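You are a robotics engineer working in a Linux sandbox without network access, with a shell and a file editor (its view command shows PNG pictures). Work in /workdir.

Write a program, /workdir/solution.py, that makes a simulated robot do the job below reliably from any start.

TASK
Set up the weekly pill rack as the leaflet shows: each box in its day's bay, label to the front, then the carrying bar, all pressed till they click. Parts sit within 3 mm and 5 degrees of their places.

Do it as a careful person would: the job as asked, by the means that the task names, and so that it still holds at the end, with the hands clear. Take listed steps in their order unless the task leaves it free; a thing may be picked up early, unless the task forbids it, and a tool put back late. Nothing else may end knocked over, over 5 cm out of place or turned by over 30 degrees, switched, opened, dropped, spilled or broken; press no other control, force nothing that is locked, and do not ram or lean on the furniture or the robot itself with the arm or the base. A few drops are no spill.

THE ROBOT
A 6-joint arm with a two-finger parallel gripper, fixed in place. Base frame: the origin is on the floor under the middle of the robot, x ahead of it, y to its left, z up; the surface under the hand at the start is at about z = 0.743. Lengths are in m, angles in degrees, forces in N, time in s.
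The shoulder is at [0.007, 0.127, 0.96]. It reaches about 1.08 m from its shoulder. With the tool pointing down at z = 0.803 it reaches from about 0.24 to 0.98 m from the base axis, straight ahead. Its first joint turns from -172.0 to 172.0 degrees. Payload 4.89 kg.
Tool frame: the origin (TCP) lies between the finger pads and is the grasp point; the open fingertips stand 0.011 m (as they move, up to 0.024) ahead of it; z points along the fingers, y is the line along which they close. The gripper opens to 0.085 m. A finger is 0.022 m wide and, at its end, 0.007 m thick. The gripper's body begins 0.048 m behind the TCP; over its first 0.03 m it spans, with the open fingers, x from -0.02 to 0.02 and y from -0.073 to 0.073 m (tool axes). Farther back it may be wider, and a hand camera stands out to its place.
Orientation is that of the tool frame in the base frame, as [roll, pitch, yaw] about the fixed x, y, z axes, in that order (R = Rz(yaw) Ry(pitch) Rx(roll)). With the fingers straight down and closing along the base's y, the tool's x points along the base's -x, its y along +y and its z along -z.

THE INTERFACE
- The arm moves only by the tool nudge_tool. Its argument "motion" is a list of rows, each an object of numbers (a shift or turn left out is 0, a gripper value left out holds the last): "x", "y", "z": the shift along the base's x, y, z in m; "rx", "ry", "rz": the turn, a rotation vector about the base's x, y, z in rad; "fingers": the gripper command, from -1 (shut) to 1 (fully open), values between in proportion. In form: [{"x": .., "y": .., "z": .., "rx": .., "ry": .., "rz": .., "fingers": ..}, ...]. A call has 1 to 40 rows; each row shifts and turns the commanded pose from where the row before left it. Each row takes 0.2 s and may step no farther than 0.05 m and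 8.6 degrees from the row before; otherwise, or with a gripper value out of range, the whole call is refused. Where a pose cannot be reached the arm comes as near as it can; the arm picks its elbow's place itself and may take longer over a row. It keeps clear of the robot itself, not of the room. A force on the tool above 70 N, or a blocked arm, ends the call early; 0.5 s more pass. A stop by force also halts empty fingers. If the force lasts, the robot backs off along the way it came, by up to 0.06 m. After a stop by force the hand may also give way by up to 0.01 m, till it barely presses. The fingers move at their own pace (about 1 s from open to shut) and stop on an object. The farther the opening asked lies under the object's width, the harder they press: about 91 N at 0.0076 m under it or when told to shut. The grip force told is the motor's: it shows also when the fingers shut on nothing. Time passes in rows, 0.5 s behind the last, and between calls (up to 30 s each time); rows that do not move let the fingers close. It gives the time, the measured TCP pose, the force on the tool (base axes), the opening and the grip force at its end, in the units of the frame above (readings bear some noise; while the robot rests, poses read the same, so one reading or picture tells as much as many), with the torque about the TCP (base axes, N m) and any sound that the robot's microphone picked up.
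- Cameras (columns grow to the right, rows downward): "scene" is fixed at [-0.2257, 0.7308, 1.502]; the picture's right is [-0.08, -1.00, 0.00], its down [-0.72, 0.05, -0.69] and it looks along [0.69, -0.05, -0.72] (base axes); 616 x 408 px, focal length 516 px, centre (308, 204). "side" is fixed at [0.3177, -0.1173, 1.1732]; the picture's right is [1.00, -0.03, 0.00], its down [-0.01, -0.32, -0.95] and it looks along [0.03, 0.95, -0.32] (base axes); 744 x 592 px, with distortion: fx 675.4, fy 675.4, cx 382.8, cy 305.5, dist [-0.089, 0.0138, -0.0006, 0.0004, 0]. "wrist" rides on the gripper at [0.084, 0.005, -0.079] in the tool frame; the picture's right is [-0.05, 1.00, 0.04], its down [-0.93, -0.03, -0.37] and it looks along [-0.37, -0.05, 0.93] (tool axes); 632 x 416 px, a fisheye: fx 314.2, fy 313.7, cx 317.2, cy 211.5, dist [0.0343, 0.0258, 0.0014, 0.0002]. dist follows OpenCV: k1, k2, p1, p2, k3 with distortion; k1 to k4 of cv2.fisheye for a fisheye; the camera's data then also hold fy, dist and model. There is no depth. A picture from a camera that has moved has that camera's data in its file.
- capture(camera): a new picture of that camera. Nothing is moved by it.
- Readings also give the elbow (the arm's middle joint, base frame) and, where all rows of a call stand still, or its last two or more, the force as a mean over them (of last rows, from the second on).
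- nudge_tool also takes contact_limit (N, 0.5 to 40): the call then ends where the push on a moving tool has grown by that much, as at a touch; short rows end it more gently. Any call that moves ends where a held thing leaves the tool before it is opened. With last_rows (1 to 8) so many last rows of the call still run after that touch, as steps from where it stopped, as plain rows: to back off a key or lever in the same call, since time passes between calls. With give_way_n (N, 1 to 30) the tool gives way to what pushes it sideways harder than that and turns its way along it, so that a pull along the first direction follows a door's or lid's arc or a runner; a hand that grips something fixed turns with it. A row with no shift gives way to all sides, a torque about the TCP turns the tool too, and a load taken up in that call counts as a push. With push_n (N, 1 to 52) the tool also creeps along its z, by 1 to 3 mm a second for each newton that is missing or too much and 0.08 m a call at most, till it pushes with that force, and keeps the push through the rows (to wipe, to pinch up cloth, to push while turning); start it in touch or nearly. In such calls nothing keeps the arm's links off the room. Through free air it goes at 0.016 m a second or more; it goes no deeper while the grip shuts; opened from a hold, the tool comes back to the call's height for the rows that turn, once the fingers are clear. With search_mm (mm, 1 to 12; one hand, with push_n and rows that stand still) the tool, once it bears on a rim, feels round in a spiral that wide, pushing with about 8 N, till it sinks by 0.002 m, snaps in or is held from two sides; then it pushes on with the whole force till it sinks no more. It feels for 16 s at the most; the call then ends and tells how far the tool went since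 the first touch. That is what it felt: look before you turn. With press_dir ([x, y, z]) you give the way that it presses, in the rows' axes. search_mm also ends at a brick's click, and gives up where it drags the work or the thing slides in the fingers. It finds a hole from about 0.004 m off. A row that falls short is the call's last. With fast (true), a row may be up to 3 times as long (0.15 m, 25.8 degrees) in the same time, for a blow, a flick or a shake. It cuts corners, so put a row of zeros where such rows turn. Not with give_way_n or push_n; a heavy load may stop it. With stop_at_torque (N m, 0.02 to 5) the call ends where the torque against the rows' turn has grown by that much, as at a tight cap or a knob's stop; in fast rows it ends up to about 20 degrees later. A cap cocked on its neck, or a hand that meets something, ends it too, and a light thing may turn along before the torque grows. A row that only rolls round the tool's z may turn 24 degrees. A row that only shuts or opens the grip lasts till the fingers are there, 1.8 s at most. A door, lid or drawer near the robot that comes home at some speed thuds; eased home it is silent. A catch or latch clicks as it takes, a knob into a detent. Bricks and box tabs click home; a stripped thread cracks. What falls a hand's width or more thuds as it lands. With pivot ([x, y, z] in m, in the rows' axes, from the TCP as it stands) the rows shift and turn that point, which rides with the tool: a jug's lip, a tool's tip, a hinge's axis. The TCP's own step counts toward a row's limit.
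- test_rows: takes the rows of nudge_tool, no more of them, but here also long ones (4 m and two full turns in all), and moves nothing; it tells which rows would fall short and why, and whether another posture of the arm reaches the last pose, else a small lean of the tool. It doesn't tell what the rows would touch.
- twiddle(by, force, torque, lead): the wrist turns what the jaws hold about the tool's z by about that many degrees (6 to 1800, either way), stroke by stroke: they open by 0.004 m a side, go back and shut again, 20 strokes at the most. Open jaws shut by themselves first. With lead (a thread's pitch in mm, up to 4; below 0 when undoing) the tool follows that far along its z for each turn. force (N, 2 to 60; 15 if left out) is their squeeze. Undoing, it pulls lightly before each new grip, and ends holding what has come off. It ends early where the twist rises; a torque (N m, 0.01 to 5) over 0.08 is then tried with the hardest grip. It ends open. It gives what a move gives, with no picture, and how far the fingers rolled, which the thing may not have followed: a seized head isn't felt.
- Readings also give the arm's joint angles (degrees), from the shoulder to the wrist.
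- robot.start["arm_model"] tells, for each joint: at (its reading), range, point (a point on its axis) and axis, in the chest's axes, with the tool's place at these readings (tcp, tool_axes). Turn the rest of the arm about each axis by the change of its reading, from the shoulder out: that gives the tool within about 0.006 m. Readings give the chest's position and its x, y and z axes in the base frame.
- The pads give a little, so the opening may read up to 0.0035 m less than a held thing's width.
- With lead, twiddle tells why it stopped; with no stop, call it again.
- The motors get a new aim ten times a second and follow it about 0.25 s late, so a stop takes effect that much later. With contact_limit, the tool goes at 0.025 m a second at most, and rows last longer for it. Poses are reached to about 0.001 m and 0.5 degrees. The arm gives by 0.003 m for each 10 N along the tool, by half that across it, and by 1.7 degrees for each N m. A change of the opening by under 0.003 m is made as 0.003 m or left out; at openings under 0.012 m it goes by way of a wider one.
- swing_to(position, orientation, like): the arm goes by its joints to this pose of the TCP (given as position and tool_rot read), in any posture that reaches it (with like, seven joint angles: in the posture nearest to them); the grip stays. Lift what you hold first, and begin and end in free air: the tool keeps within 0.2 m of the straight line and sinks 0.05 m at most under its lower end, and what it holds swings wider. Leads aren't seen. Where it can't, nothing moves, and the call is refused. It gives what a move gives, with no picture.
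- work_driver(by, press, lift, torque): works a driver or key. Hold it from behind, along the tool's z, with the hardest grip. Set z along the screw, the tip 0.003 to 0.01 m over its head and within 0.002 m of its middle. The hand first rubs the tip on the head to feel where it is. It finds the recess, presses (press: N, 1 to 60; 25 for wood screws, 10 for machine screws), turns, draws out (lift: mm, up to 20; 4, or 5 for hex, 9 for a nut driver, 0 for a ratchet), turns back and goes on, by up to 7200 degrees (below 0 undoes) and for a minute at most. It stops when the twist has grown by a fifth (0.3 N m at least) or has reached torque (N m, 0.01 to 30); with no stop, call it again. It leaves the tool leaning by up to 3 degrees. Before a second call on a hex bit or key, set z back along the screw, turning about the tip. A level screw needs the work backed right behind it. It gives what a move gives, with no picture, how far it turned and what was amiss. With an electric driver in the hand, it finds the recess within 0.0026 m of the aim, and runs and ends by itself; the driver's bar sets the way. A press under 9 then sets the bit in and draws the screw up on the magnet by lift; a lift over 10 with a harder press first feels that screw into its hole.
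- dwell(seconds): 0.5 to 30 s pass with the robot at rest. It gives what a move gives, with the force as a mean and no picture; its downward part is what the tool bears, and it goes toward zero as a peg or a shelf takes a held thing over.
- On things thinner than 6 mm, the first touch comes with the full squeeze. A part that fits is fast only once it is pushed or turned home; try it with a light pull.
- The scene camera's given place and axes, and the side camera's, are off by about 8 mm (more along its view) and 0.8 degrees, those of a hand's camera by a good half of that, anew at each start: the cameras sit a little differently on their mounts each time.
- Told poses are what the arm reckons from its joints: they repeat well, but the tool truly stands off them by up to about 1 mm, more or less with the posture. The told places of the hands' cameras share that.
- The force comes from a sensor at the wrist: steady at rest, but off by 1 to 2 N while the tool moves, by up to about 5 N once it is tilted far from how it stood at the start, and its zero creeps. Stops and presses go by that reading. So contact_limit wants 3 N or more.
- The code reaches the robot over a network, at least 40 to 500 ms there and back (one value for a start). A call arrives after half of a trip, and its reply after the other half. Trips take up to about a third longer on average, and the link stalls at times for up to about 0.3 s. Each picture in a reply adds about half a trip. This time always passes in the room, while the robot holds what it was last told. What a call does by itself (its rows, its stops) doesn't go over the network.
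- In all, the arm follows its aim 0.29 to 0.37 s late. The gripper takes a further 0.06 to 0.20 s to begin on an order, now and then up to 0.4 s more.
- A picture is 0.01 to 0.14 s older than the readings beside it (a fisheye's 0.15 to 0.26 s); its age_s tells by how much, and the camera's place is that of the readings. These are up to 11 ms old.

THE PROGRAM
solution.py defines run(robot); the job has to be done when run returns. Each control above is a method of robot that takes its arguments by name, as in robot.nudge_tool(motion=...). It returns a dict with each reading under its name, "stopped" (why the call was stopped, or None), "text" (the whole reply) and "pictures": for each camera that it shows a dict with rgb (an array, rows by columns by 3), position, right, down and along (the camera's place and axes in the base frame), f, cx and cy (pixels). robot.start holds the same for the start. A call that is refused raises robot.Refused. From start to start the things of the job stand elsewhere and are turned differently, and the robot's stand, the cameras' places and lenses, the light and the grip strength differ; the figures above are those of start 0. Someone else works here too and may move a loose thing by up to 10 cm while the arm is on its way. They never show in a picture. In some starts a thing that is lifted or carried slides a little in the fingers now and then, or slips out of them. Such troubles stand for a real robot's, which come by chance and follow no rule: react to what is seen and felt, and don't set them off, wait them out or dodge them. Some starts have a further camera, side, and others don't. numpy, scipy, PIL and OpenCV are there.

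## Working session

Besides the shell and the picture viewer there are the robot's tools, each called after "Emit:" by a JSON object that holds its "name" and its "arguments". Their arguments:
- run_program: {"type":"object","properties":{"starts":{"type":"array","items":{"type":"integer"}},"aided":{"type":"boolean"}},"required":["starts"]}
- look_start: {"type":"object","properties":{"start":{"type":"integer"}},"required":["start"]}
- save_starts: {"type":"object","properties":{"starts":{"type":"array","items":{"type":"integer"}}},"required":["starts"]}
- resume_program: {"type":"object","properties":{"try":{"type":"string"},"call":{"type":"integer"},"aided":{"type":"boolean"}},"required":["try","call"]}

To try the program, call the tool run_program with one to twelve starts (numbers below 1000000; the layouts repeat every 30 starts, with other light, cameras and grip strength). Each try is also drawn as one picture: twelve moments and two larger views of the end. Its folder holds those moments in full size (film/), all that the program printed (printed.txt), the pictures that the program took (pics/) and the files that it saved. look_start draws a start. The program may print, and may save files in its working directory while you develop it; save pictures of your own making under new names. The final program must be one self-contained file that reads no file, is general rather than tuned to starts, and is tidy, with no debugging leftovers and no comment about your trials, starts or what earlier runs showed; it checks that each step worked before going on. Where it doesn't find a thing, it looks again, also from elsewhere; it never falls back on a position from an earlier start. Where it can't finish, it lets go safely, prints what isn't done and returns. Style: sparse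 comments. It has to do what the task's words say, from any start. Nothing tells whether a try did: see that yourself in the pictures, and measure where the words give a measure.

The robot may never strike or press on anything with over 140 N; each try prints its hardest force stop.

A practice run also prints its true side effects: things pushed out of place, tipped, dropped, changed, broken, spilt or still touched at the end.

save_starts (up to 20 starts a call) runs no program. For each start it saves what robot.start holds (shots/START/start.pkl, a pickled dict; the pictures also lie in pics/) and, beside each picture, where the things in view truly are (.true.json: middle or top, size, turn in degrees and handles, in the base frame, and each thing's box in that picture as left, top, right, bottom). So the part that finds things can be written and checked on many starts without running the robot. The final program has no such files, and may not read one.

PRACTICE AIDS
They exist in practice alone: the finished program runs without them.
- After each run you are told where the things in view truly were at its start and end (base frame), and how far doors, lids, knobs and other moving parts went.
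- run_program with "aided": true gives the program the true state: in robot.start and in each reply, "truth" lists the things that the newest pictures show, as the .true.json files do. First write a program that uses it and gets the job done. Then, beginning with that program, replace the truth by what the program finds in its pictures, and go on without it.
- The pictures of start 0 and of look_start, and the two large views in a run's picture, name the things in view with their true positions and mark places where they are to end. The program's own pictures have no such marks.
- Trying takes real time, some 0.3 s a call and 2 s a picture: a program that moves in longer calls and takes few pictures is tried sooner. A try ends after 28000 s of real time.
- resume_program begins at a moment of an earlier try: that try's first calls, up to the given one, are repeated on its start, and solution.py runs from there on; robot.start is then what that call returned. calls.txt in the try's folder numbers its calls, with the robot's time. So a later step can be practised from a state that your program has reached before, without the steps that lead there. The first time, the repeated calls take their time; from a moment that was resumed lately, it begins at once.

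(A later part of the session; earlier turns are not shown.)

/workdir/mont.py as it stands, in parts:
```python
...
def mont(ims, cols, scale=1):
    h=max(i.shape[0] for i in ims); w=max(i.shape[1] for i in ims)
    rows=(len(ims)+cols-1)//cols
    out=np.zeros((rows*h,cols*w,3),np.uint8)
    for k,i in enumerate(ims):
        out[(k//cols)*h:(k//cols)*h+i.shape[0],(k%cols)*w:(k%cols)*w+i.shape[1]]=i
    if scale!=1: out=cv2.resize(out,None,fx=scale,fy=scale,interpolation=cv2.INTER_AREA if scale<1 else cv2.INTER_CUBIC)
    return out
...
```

```bash
cd /workdir && ls runs tmp | head -80; tail -n 70 solution.py | head -55; cat runs/004_start3/printed.txt | head -80; cat mont.py
```

```text
runs:
003_start3
004_start3
005_start3
005_start4
006_start0
006_start1
006_start11
006_start12
006_start15
006_start19
006_start2
006_start23
006_start24
006_start26
006_start7
006_start8

tmp:
a.png
b.png
c.png
    def shift(self, d, step=0.04, rest=2, **options):
        count = int(np.ceil(max(norm(d[:3]) / step, norm(d[3:]) / 0.14, 1e-6)))
        row = dict(zip(('x', 'y', 'z', 'rx', 'ry', 'rz'), map(float, d / count)))
        self.nudge([row] * count + [{}] * rest, **options)

    def move(self, T, **options):
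        self.shift(gap(self.tool, T), **options)

    def look(self):
        return View(self.robot.capture(camera='wrist')['pictures']['wrist'], self.mount, self.tool, self.opening)

    def viewpoint(self, target, heading, distance, lean=0.0):
        T = hand(np.zeros(3), heading, lean)
        return nudged(T, target - place(T @ self.camera, np.array([0, -0.17, 0.985]) * distance))

    def look_at(self, *where):
        self.move(self.viewpoint(*where), rest=3)
        return self.look()


def run(robot):
    np.set_printoptions(suppress=True, linewidth=200, precision=2)
    arm = Arm(robot)
    guess = rack_guesses([View(p) for p in robot.start['pictures'].values()])[0]
    view = arm.look_at(place(guess, [0, .03, 0]), bearing(guess[:3, 1]), 0.43)
    guess = rack_guesses([view])[0]
    fit = spot_rack(view, [guess @ pose(yaw=a) @ pose(0.009 * Y) for a in (0, np.pi)], 1.0, leeway(12, 35, 0, 2))
    views, seen = [], []
    T = fit.pose
    for x, h, d, lean in ((0, 90, .26, 0), (0, 90, .2, 30), (-.03, 0, .2, 25), (0, 0, .2, -15), (0, 180, .2, -15), (.03, 180, .2, 25), (0, 90, .2, 0)):
        yaw = bearing(T[:3, 0]); yaw += np.pi * (np.sin(bearing(T[:3, 3]) - yaw) < 0)
        T = pose(T[:3, 3], yaw)
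        if h == 180 and lean < 0: arm.move(arm.viewpoint(place(T, [x, 0, RIM]), yaw + 90 * DEG, d, 0))
        v = arm.look_at(place(T, [x, 0, RIM]), yaw + h * DEG, d, lean * DEG)
        fit = spot_rack(v, [T], 1.0, leeway(20, 20, 0, 1.5))
        views.append(v); seen.append(fit.pose)
        if len(views) == 1: T = fit.pose
    fit, scale, arm.mount = calibrate(views, seen)
    T = fit.pose
    print(fit.support, fit.count, scale, arm.mount * 1000, place(T, [0, -.009, 0]) * 1000, bearing(T[:3, 0]) / DEG)
    yaw = bearing(T[:3, 1])
    for x in (-.22, .22):
        arm.look_at(place(T, [x, .04, .02]), yaw, .28)
        arm.look_at(place(T, [x, .04, .02]), yaw + .6, .18)
    arm.look_at(place(T, [0, .11, .02]), yaw, .24)


import pickle as _pk
_run = run


class _Rec:
    def __init__(self, robot):
        self._r = robot; self.start = robot.start; self.Refused = robot.Refused
        self.log = [('start', {}, robot.start)]
above 3.3 [0.4122, 0.785, 0.8597] [179.9, -0.1, 167.3] [0.0, -0.6, 0.1] [0.09, 0.03, -0.01] 0.0624 0.0 None [] ['stopped', 'text', 'truth', 'pictures']
down 7.9 [0.4136, 0.7856, 0.7775] [180.0, -0.1, 166.8] [0.2, -0.3, 0.3] [0.07, 0.03, 0.0] 0.0624 0.1 None [] ['stopped', 'text', 'truth', 'pictures']
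fine 9.3 [0.4131, 0.7845, 0.7776] [-180.0, 0.4, 166.8] [0.2, 0.2, 0.5] [-0.01, 0.04, 0.01] 0.0624 0.1 None [] ['stopped', 'text', 'truth', 'pictures']
fing 0.0450 11.1 [0.4131, 0.7845, 0.7777] [-180.0, 0.4, 166.8] [0.1, 0.2, 0.4] [0.02, 0.03, 0.01] 0.0491 33.6 None [] ['stopped', 'text', 'truth', 'pictures']
up 12.9 [0.4125, 0.7854, 0.8592] [180.0, -0.2, 167.3] [0.5, 0.2, -0.3] [-0.03, 0.08, -0.02] 0.0491 33.7 None [] ['stopped', 'text', 'truth', 'pictures']
over 15.1 [0.449, 0.6065, 0.8637] [180.0, 0.1, 128.4] [-0.3, 0.2, -0.3] [-0.04, -0.01, 0.01] 0.0491 33.9 None [] ['stopped', 'text', 'truth', 'pictures']
near 16.7 [0.4481, 0.6063, 0.7993] [179.9, 0.1, 128.5] [0.2, 0.1, 0.8] [0.0, 0.05, 0.03] 0.0491 33.8 None [] ['stopped', 'text', 'truth', 'pictures']
fine 18.0 [0.4481, 0.6064, 0.7992] [-179.9, -0.2, 128.8] [-0.2, -0.2, 0.7] [0.02, -0.01, 0.02] 0.0491 34.0 None [] ['stopped', 'text', 'truth', 'pictures']
target [0.44837832 0.60639822 0.7835    ]
in 20.2 [0.4488, 0.6062, 0.7897] [-179.9, -0.2, 128.8] [0.4, 0.2, 0.8] [-0.04, 0.02, 0.01] 0.0491 33.6 stopped in row 8: the force on the tool changed by as much as was asked; the commanded pose now lies on the row's line, as far along as the tool got ["stopped in row 8: the force on the tool changed by as much as was asked; the commanded pose now lies on the row's line, as far along as the tool got"] ['stopped', 'text', 'stopped in row 8', 'truth', 'pictures']
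push 8 22.2 [0.4492, 0.6064, 0.7896] [-179.9, -0.3, 128.8] [-0.3, -1.3, 6.7] [-0.02, 0.13, 0.01] 0.0491 33.8 None [] ['stopped', 'text', 'truth', 'pictures']
push 15 24.1 [0.4493, 0.6064, 0.7892] [-179.9, -0.3, 128.8] [-1.7, -2.9, 14.7] [-0.09, 0.16, 0.01] 0.0491 33.6 None [] ['stopped', 'text', 'truth', 'pictures']
push 25 26.0 [0.4492, 0.6066, 0.7891] [-180.0, -0.2, 128.8] [-1.8, -5.6, 25.0] [-0.16, 0.21, -0.01] 0.0491 34.5 None [] ['stopped', 'text', 'truth', 'pictures']
push 35 27.9 [0.4492, 0.6068, 0.7889] [179.9, -0.1, 128.8] [-3.9, -7.6, 35.4] [-0.23, 0.19, -0.04] 0.0491 34.3 None [] ['stopped', 'text', 'truth', 'pictures']
fing 0.0600 30.4 [0.4492, 0.6068, 0.7894] [-179.8, -0.2, 128.8] [0.2, 0.0, 0.8] [0.02, 0.06, 0.02] 0.0601 0.1 None [] ['stopped', 'text', 'truth', 'pictures']
up 32.0 [0.4477, 0.6058, 0.8465] [179.9, 0.2, 128.4] [0.4, 0.4, 0.1] [-0.05, 0.07, -0.01] 0.0601 0.1 None [] ['stopped', 'text', 'truth', 'pictures']
above 35.1 [0.6712, 0.332, 0.8589] [-179.9, 0.0, 96.0] [-0.1, 0.4, 0.3] [-0.04, 0.01, 0.01] 0.0632 0.2 None [] ['stopped', 'text', 'truth', 'pictures']
down 39.6 [0.6705, 0.3325, 0.7783] [-179.9, 0.0, 96.0] [0.4, -0.5, 0.6] [0.08, 0.09, 0.02] 0.0632 0.0 None [] ['stopped', 'text', 'truth', 'pictures']
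fine 40.9 [0.6714, 0.3321, 0.7771] [-179.9, 0.0, 96.0] [0.1, -0.4, 0.0] [0.07, 0.05, 0.02] 0.0632 0.1 None [] ['stopped', 'text', 'truth', 'pictures']
fing 0.0450 43.4 [0.6714, 0.3321, 0.7773] [-179.9, 0.0, 96.0] [0.1, -0.4, 0.3] [0.07, 0.05, 0.02] 0.0491 34.5 None [] ['stopped', 'text', 'truth', 'pictures']
up 45.1 [0.6709, 0.3319, 0.8594] [179.8, 0.0, 96.0] [0.4, -0.1, -0.2] [0.01, 0.07, -0.01] 0.0491 34.8 None [] ['stopped', 'text', 'truth', 'pictures']
over 47.8 [0.485, 0.5604, 0.8626] [179.8, -0.1, 126.3] [0.4, -0.3, -0.1] [0.07, 0.06, 0.02] 0.0447 0.1 stopped in row 8: the held thing left the tool; the commanded pose is now the measured one ['stopped in row 8: the held thing left the tool; the commanded pose is now the measured one'] ['stopped', 'text', 'stopped in row 8', 'truth', 'pictures']
near 49.3 [0.4704, 0.5789, 0.8] [-179.9, 0.1, 128.5] [0.4, -0.4, 0.4] [0.06, 0.06, 0.01] 0.0447 0.0 None [] ['stopped', 'text', 'truth', 'pictures']
fine 50.6 [0.4704, 0.5788, 0.7987] [-179.9, 0.1, 128.5] [0.0, 0.0, 0.5] [0.01, 0.02, 0.01] 0.0447 0.0 None [] ['stopped', 'text', 'truth', 'pictures']
target [0.47021888 0.57904881 0.7835    ]
in 53.7 [0.4701, 0.5786, 0.7815] [179.7, -0.2, 128.5] [0.1, 0.1, 0.5] [-0.01, 0.02, 0.01] 0.0447 0.2 None [] ['stopped', 'text', 'truth', 'pictures']
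push 8 55.6 [0.4702, 0.5791, 0.7786] [-180.0, -0.2, 128.5] [-1.2, -1.4, 8.9] [-0.17, 0.22, 0.02] 0.0452 1.8 None [] ['stopped', 'text', 'truth', 'pictures']
push 15 57.5 [0.4703, 0.5791, 0.7785] [-180.0, -0.1, 128.5] [-2.3, -2.8, 15.1] [-0.21, 0.3, 0.01] 0.0452 3.3 None [] ['stopped', 'text', 'truth', 'pictures']
push 25 59.5 [0.4705, 0.5793, 0.7784] [-179.9, -0.1, 128.5] [-5.0, -5.0, 25.7] [-0.35, 0.35, 0.0] 0.0455 6.8 None [] ['stopped', 'text', 'truth', 'pictures']
push 35 62.0 [0.4756, 0.5834, 0.7757] [177.8, -0.3, 128.5] [6.6, 5.6, 24.3] [0.37, -0.62, 0.01] 0.0455 9.1 None [] ['stopped', 'text', 'truth', 'pictures']
fing 0.0600 64.8 [0.4759, 0.5831, 0.777] [177.3, -0.2, 128.5] [1.2, 0.8, 2.2] [-0.04, 0.1, 0.02] 0.0603 0.0 None [] ['stopped', 'text', 'truth', 'pictures']
up 66.6 [0.4647, 0.5746, 0.8481] [-177.5, 0.0, 129.0] [0.2, 0.1, -0.2] [-0.01, 0.05, 0.01] 0.0603 0.0 None [] ['stopped', 'text', 'truth', 'pictures']
above 69.8 [0.7733, 0.3794, 0.8589] [-180.0, 0.0, 143.8] [0.0, 0.4, -0.2] [-0.06, 0.03, -0.01] 0.0632 0.0 None [] ['stopped', 'text', 'truth', 'pictures']
down 74.3 [0.7737, 0.3806, 0.7776] [-180.0, 0.0, 143.8] [0.2, -0.4, 0.8] [0.06, 0.05, 0.01] 0.0632 0.0 None [] ['stopped', 'text', 'truth', 'pictures']
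fine 75.7 [0.7743, 0.3798, 0.7774] [180.0, 0.0, 144.3] [0.2, -0.2, 0.5] [0.02, 0.03, 0.0] 0.0632 0.1 None [] ['stopped', 'text', 'truth', 'pictures']
fing 0.0450 77.7 [0.7743, 0.3798, 0.7775] [180.0, 0.0, 144.3] [0.1, -0.2, 0.6] [0.02, 0.03, -0.01] 0.0491 34.3 None [] ['stopped', 'text', 'truth', 'pictures']
up 79.5 [0.7741, 0.3796, 0.8595] [-180.0, 0.0, 143.8] [0.2, 0.3, -0.5] [-0.03, 0.04, -0.02] 0.0491 34.8 None [] ['stopped', 'text', 'truth', 'pictures']
over 82.5 [0.492, 0.5518, 0.8628] [-179.9, -0.3, 129.0] [0.3, -0.4, 0.0] [0.04, 0.05, -0.01] 0.0491 34.1 None [] ['stopped', 'text', 'truth', 'pictures']
near 84.0 [0.4922, 0.5517, 0.8] [179.9, 0.2, 128.5] [0.4, 0.0, 0.2] [0.01, 0.08, 0.01] 0.0491 35.2 None [] ['stopped', 'text', 'truth', 'pictures']
fine 85.4 [0.4922, 0.5515, 0.7987] [179.9, 0.2, 128.5] [0.4, -0.2, 0.2] [0.04, 0.08, 0.0] 0.0491 34.1 None [] ['stopped', 'text', 'truth', 'pictures']
target [0.49205944 0.55169941 0.7835    ]
in 87.9 [0.4926, 0.5515, 0.7868] [-179.9, -0.3, 128.5] [0.4, 0.2, 1.0] [-0.02, 0.07, 0.01] 0.0491 34.3 stopped in row 9: the force on the tool changed by as much as was asked; the commanded pose now lies on the row's line, as far along as the tool got ["stopped in row 9: the force on the tool changed by as much as was asked; the commanded pose now lies on the row's line, as far along as the tool got"] ['stopped', 'text', 'stopped in row 9', 'truth', 'pictures']
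push 8 89.8 [0.4929, 0.5517, 0.7867] [-179.9, -0.2, 128.5] [-1.7, -1.5, 8.9] [-0.08, 0.08, 0.02] 0.0491 34.8 None [] ['stopped', 'text', 'truth', 'pictures']
push 15 91.8 [0.4929, 0.5518, 0.7866] [-179.9, -0.2, 128.5] [-2.7, -2.8, 15.3] [-0.12, 0.17, 0.03] 0.0491 35.0 None [] ['stopped', 'text', 'truth', 'pictures']
push 25 93.7 [0.493, 0.5519, 0.7865] [-179.9, -0.2, 128.6] [-5.3, -5.0, 25.8] [-0.21, 0.21, 0.06] 0.0491 35.1 None [] ['stopped', 'text', 'truth', 'pictures']
push 35 95.6 [0.493, 0.552, 0.7865] [179.9, -0.2, 128.5] [-3.4, -4.1, 33.4] [-0.23, 0.24, 0.04] 0.0491 34.9 None [] ['stopped', 'text', 'truth', 'pictures']
fing 0.0600 98.3 [0.4929, 0.552, 0.7868] [-179.9, 0.0, 128.5] [0.2, 0.0, 0.4] [-0.01, 0.05, 0.01] 0.0601 0.1 None [] ['stopped', 'text', 'truth', 'pictures']
up 99.8 [0.4913, 0.5514, 0.8466] [-179.9, 0.0, 128.5] [0.1, -0.3, -0.5] [0.06, 0.01, -0.01] 0.0601 0.2 None [] ['stopped', 'text', 'truth', 'pictures']
above 102.1 [0.5026, 0.7489, 0.859] [179.9, -0.3, 98.2] [0.3, -0.1, -0.1] [0.02, 0.04, 0.0] 0.0632 0.0 None [] ['stopped', 'text', 'truth', 'pictures']
down 106.6 [0.5026, 0.7489, 0.7784] [-179.9, 0.2, 98.3] [0.0, 0.4, 0.6] [-0.06, 0.01, 0.01] 0.0632 0.1 None [] ['stopped', 'text', 'truth', 'pictures']
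fine 108.0 [0.5037, 0.7484, 0.7775] [-179.9, 0.2, 97.8] [-0.1, -0.1, 0.9] [0.0, -0.01, 0.02] 0.0632 0.0 None [] ['stopped', 'text', 'truth', 'pictures']
fing 0.0450 110.0 [0.5035, 0.7489, 0.7773] [179.9, -0.2, 97.8] [0.0, -0.1, 0.8] [0.03, 0.0, 0.0] 0.0491 34.7 None [] ['stopped', 'text', 'truth', 'pictures']
up 111.9 [0.5025, 0.7488, 0.8596] [-179.9, 0.2, 97.8] [0.0, -0.3, -0.4] [0.06, 0.01, -0.01] 0.0491 34.7 None [] ['stopped', 'text', 'truth', 'pictures']
over 114.4 [0.5144, 0.5249, 0.863] [179.9, -0.3, 128.6] [0.0, 0.2, -0.2] [-0.02, 0.02, -0.01] 0.0491 35.0 None [] ['stopped', 'text', 'truth', 'pictures']
near 115.9 [0.5145, 0.5243, 0.7993] [179.9, 0.4, 128.6] [0.2, -0.1, 0.1] [0.01, 0.05, 0.01] 0.0491 33.9 None [] ['stopped', 'text', 'truth', 'pictures']
fine 117.2 [0.5137, 0.5246, 0.7993] [-179.8, -0.1, 128.5] [0.4, -0.3, -0.2] [0.03, 0.07, 0.01] 0.0491 34.7 None [] ['stopped', 'text', 'truth', 'pictures']
target [0.5139  0.52435 0.7835 ]
in 119.6 [0.5138, 0.5244, 0.788] [-180.0, -0.2, 128.6] [1.2, 0.7, 0.4] [0.05, 0.08, 0.01] 0.0491 34.3 stopped in row 8: the force on the tool changed by as much as was asked; the commanded pose now lies on the row's line, as far along as the tool got ["stopped in row 8: the force on the tool changed by as much as was asked; the commanded pose now lies on the row's line, as far along as the tool got"] ['stopped', 'text', 'stopped in row 8', 'truth', 'pictures']
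push 8 121.5 [0.5142, 0.5244, 0.7879] [-180.0, -0.2, 128.6] [-0.6, -0.6, 9.1] [-0.04, 0.11, 0.01] 0.0491 35.0 None [] ['stopped', 'text', 'truth', 'pictures']
push 15 123.4 [0.5142, 0.5245, 0.7878] [179.7, -0.1, 128.6] [0.4, 0.1, 15.0] [-0.05, 0.11, 0.01] 0.0491 34.7 None [] ['stopped', 'text', 'truth', 'pictures']
push 25 125.3 [0.5143, 0.525, 0.7874] [179.7, -0.1, 128.6] [-1.9, -2.0, 25.7] [-0.09, 0.17, 0.01] 0.0491 35.5 None [] ['stopped', 'text', 'truth', 'pictures']
push 35 127.3 [0.514, 0.525, 0.7866] [180.0, -0.1, 128.6] [-6.0, -2.7, 34.2] [-0.26, 0.26, 0.03] 0.0491 35.1 None ['heard: snap'] ['stopped', 'text', 'heard', 'truth', 'pictures']
fing 0.0600 129.9 [0.5141, 0.525, 0.7867] [180.0, -0.1, 128.6] [-0.1, 0.1, 0.6] [-0.02, 0.01, 0.01] 0.0601 0.1 None [] ['stopped', 'text', 'truth', 'pictures']
up 131.5 [0.5134, 0.5232, 0.8475] [180.0, -0.1, 128.6] [-0.1, 0.0, -0.1] [0.0, -0.01, -0.02] 0.0601 0.1 None [] ['stopped', 'text', 'truth', 'pictures']
above 136.5 [0.3957, 0.6774, 0.8581] [-179.9, 0.0, -84.8] [0.8, -0.4, 0.0] [0.06, 0.12, 0.0] 0.0632 0.1 None [] ['stopped', 'text', 'truth', 'pictures']
down 141.0 [0.395, 0.6769, 0.7776] [-179.9, 0.0, -84.9] [0.7, 0.0, -0.1] [0.01, 0.13, 0.01] 0.0632 0.0 None [] ['stopped', 'text', 'truth', 'pictures']
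fine 142.3 [0.395, 0.6769, 0.7777] [-179.9, 0.0, -84.9] [0.7, 0.0, 0.1] [0.0, 0.12, 0.01] 0.0632 0.0 None [] ['stopped', 'text', 'truth', 'pictures']
fing 0.0450 144.4 [0.3951, 0.6769, 0.7781] [179.7, 0.2, -84.9] [0.6, -0.1, 0.9] [0.02, 0.07, 0.0] 0.0491 34.3 None [] ['stopped', 'text', 'truth', 'pictures']
up 146.2 [0.3952, 0.6768, 0.8591] [-179.9, 0.0, -84.9] [0.1, -0.2, -0.8] [0.03, 0.04, -0.02] 0.0491 34.1 None [] ['stopped', 'text', 'truth', 'pictures']
over 151.2 [0.5353, 0.4966, 0.863] [-180.0, 0.0, 128.6] [0.0, 0.2, -0.3] [-0.02, 0.03, 0.01] 0.0491 34.1 None [] ['stopped', 'text', 'truth', 'pictures']
near 152.8 [0.5356, 0.4971, 0.7988] [-180.0, 0.0, 128.6] [0.5, 0.0, 0.2] [0.01, 0.08, 0.02] 0.0491 34.9 None [] ['stopped', 'text', 'truth', 'pictures']
fine 154.1 [0.5356, 0.4973, 0.8001] [-180.0, 0.0, 128.6] [0.3, -0.2, 0.1] [0.03, 0.03, 0.01] 0.0491 34.5 None [] ['stopped', 'text', 'truth', 'pictures']
target [0.53574056 0.49700059 0.7835    ]
in 156.7 [0.5359, 0.4974, 0.7867] [-180.0, 0.0, 128.6] [0.3, -0.1, 0.8] [0.02, 0.04, 0.02] 0.0491 34.5 stopped in row 10: the force on the tool changed by as much as was asked; the commanded pose now lies on the row's line, as far along as the tool got ["stopped in row 10: the force on the tool changed by as much as was asked; the commanded pose now lies on the row's line, as far along as the tool got"] ['stopped', 'text', 'stopped in row 10', 'truth', 'pictures']
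push 8 158.6 [0.5362, 0.4972, 0.7866] [179.8, -0.1, 128.7] [-0.4, 0.6, 8.6] [0.02, 0.1, 0.04] 0.0491 34.3 None [] ['stopped', 'text', 'truth', 'pictures']
push 15 160.5 [0.5364, 0.4974, 0.7864] [179.8, -0.1, 128.6] [-1.9, -0.4, 15.0] [0.03, 0.13, 0.02] 0.0491 34.2 None [] ['stopped', 'text', 'truth', 'pictures']
push 25 162.5 [0.536, 0.4974, 0.7857] [-179.9, 0.0, 128.6] [-3.3, -0.7, 26.1] [-0.24, 0.39, 0.0] 0.0491 34.8 None ['heard: snap'] ['stopped', 'text', 'heard', 'truth', 'pictures']
push 35 164.4 [0.5361, 0.4974, 0.7856] [-179.9, 0.0, 128.6] [-5.0, -2.1, 34.7] [-0.28, 0.45, 0.0] 0.0491 34.5 None [] ['stopped', 'text', 'truth', 'pictures']
fing 0.0600 166.9 [0.5361, 0.4975, 0.7857] [-179.8, 0.0, 128.6] [0.5, -0.1, 0.3] [0.01, 0.08, 0.01] 0.0601 0.1 None [] ['stopped', 'text', 'truth', 'pictures']
up 168.4 [0.5358, 0.4968, 0.8471] [179.9, 0.0, 128.7] [0.1, -0.4, -0.4] [0.05, 0.03, -0.01] 0.0601 0.0 None [] ['stopped', 'text', 'truth', 'pictures']
import cv2, numpy as np, sys
def mont(ims, cols, scale=1):
    h=max(i.shape[0] for i in ims); w=max(i.shape[1] for i in ims)
    rows=(len(ims)+cols-1)//cols
    out=np.zeros((rows*h,cols*w,3),np.uint8)
    for k,i in enumerate(ims):
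        out[(k//cols)*h:(k//cols)*h+i.shape[0],(k%cols)*w:(k%cols)*w+i.shape[1]]=i
    if scale!=1: out=cv2.resize(out,None,fx=scale,fy=scale,interpolation=cv2.INTER_AREA if scale<1 else cv2.INTER_CUBIC)
    return out
if __name__=='__main__':
    cv2.imwrite(sys.argv[1],mont([cv2.imread(f) for f in sys.argv[4:]],int(sys.argv[2]),float(sys.argv[3])))
```

View /workdir/start0/pics/000_wrist.png

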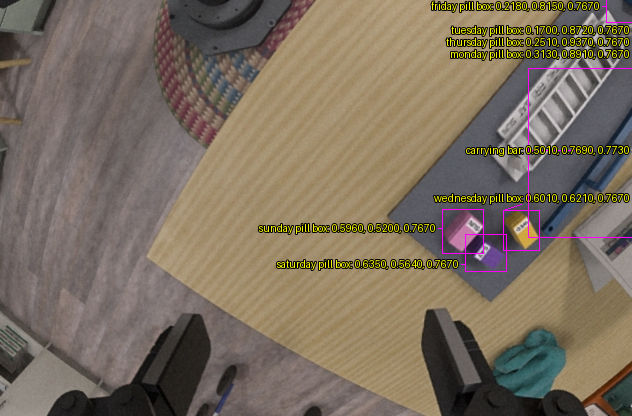

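```bash
cd /workdir && python3 -c "
import pickle,cv2
from mont import mont
S=pickle.load(open('runs/004_start3/shots.pkl','rb'))
print(len(S), S[0].keys() if isinstance(S[0],dict) else type(S[0]))
ims=[S[i]['rgb'][:,:,::-1] for i in (24,25,26,27)]
cv2.imwrite('tmp/a.png',mont(ims,2,1))
"; cat shots/3/pics/*wrist*.true.json | head -c 3000
```

```text
42 dict_keys(['stopped', 'text', 'taken', 'truth', 'pictures', 'position', 'tool_rot', 'width'])
{"time_s": 0.0, "things": [{"name": "monday pill box", "centre": [0.413, 0.785, 0.754], "size": [0.028, 0.049, 0.031], "yaw": -13.0, "tilt": 0, "foot_top_z": [0.739, 0.77], "box": [502, 154, 540, 183]}, {"name": "tuesday pill box", "centre": [0.671, 0.332, 0.754], "size": [0.028, 0.049, 0.031], "yaw": -84.0, "tilt": 0, "foot_top_z": [0.739, 0.77], "box": [241, 306, 266, 339]}, {"name": "wednesday pill box", "centre": [0.774, 0.38, 0.754], "size": [0.028, 0.049, 0.031], "yaw": -36.0, "tilt": 0, "foot_top_z": [0.739, 0.77], "box": [273, 343, 302, 368]}, {"name": "thursday pill box", "centre": [0.503, 0.749, 0.754], "size": [0.028, 0.049, 0.031], "yaw": -82.0, "tilt": 0, "foot_top_z": [0.739, 0.77], "box": [480, 201, 506, 238]}, {"name": "friday pill box", "centre": [0.395, 0.677, 0.754], "size": [0.028, 0.049, 0.031], "yaw": 95.0, "tilt": 0, "foot_top_z": [0.739, 0.77], "box": [452, 139, 482, 181]}, {"name": "saturday pill box", "centre": [0.724, 0.423, 0.754], "size": [0.028, 0.049, 0.031], "yaw": -2.0, "tilt": 0, "foot_top_z": [0.739, 0.77], "box": [294, 326, 321, 349]}, {"name": "sunday pill box", "centre": [0.32, 0.714, 0.754], "size": [0.028, 0.049, 0.031], "yaw": -89.0, "tilt": 0, "foot_top_z": [0.739, 0.77], "box": [476, 88, 514, 133]}, {"name": "carrying bar", "centre": [0.626, 0.594, 0.761], "size": [0.295, 0.017, 0.044],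 "yaw": 137.0, "tilt": 0, "foot_top_z": [0.739, 0.782], "box": [340, 224, 465, 336]}, {"name": "weighted week rack", "centre": [0.507, 0.519, 0.765], "size": [0.302, 0.081, 0.052], "yaw": -51.0, "tilt": 0, "foot_top_z": [0.739, 0.791], "box": [279, 158, 449, 307]}, {"name": "grey project board", "centre": [0.553, 0.555, 0.735], "size": [0.612, 0.269, 0.008], "yaw": -51.0, "tilt": 0, "foot_top_z": [0.731, 0.739], "box": [202, 54, 537, 362]}]}Traceback (most recent call last):
  File "<string>", line 6, in <module>
    ims=[S[i]['rgb'][:,:,::-1] for i in (24,25,26,27)]
         ~~~~^^^^^^^
KeyError: 'rgb'
```

View /workdir/tmp/a.png

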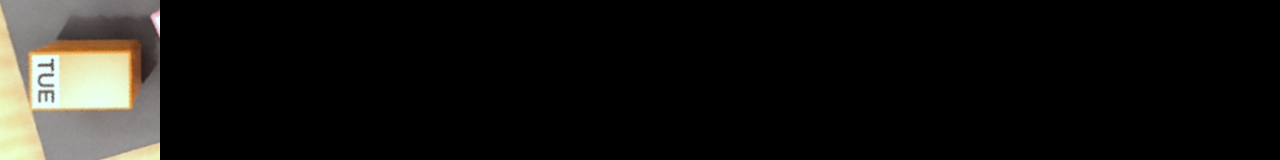

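```bash
cd /workdir && python3 -c "
import pickle,cv2
from mont import mont
S=pickle.load(open('runs/004_start3/shots.pkl','rb'))
ims=[S[i]['pictures']['wrist']['rgb'][:,:,::-1] for i in (24,25,26,27)]
cv2.imwrite('tmp/a.png',mont(ims,2,1))
print(S[24]['text'][:600]); print({k:v for k,v in S[24]['pictures']['wrist'].items() if k!='rgb'})
"
```

```text
taken
{'position': array([0.404 , 0.5966, 0.9368]), 'right': array([-0.9977, -0.0186,  0.0655]), 'down': array([0.0163, 0.8683, 0.4959]), 'along': array([-0.0661,  0.4959, -0.8659]), 'f': 329.0, 'cx': 302.2, 'cy': 217.1, 'fy': 328.4, 'dist': array([ 0.0107,  0.0217,  0.007 , -0.0002]), 'model': 'fisheye', 'age_s': 0.23}
```

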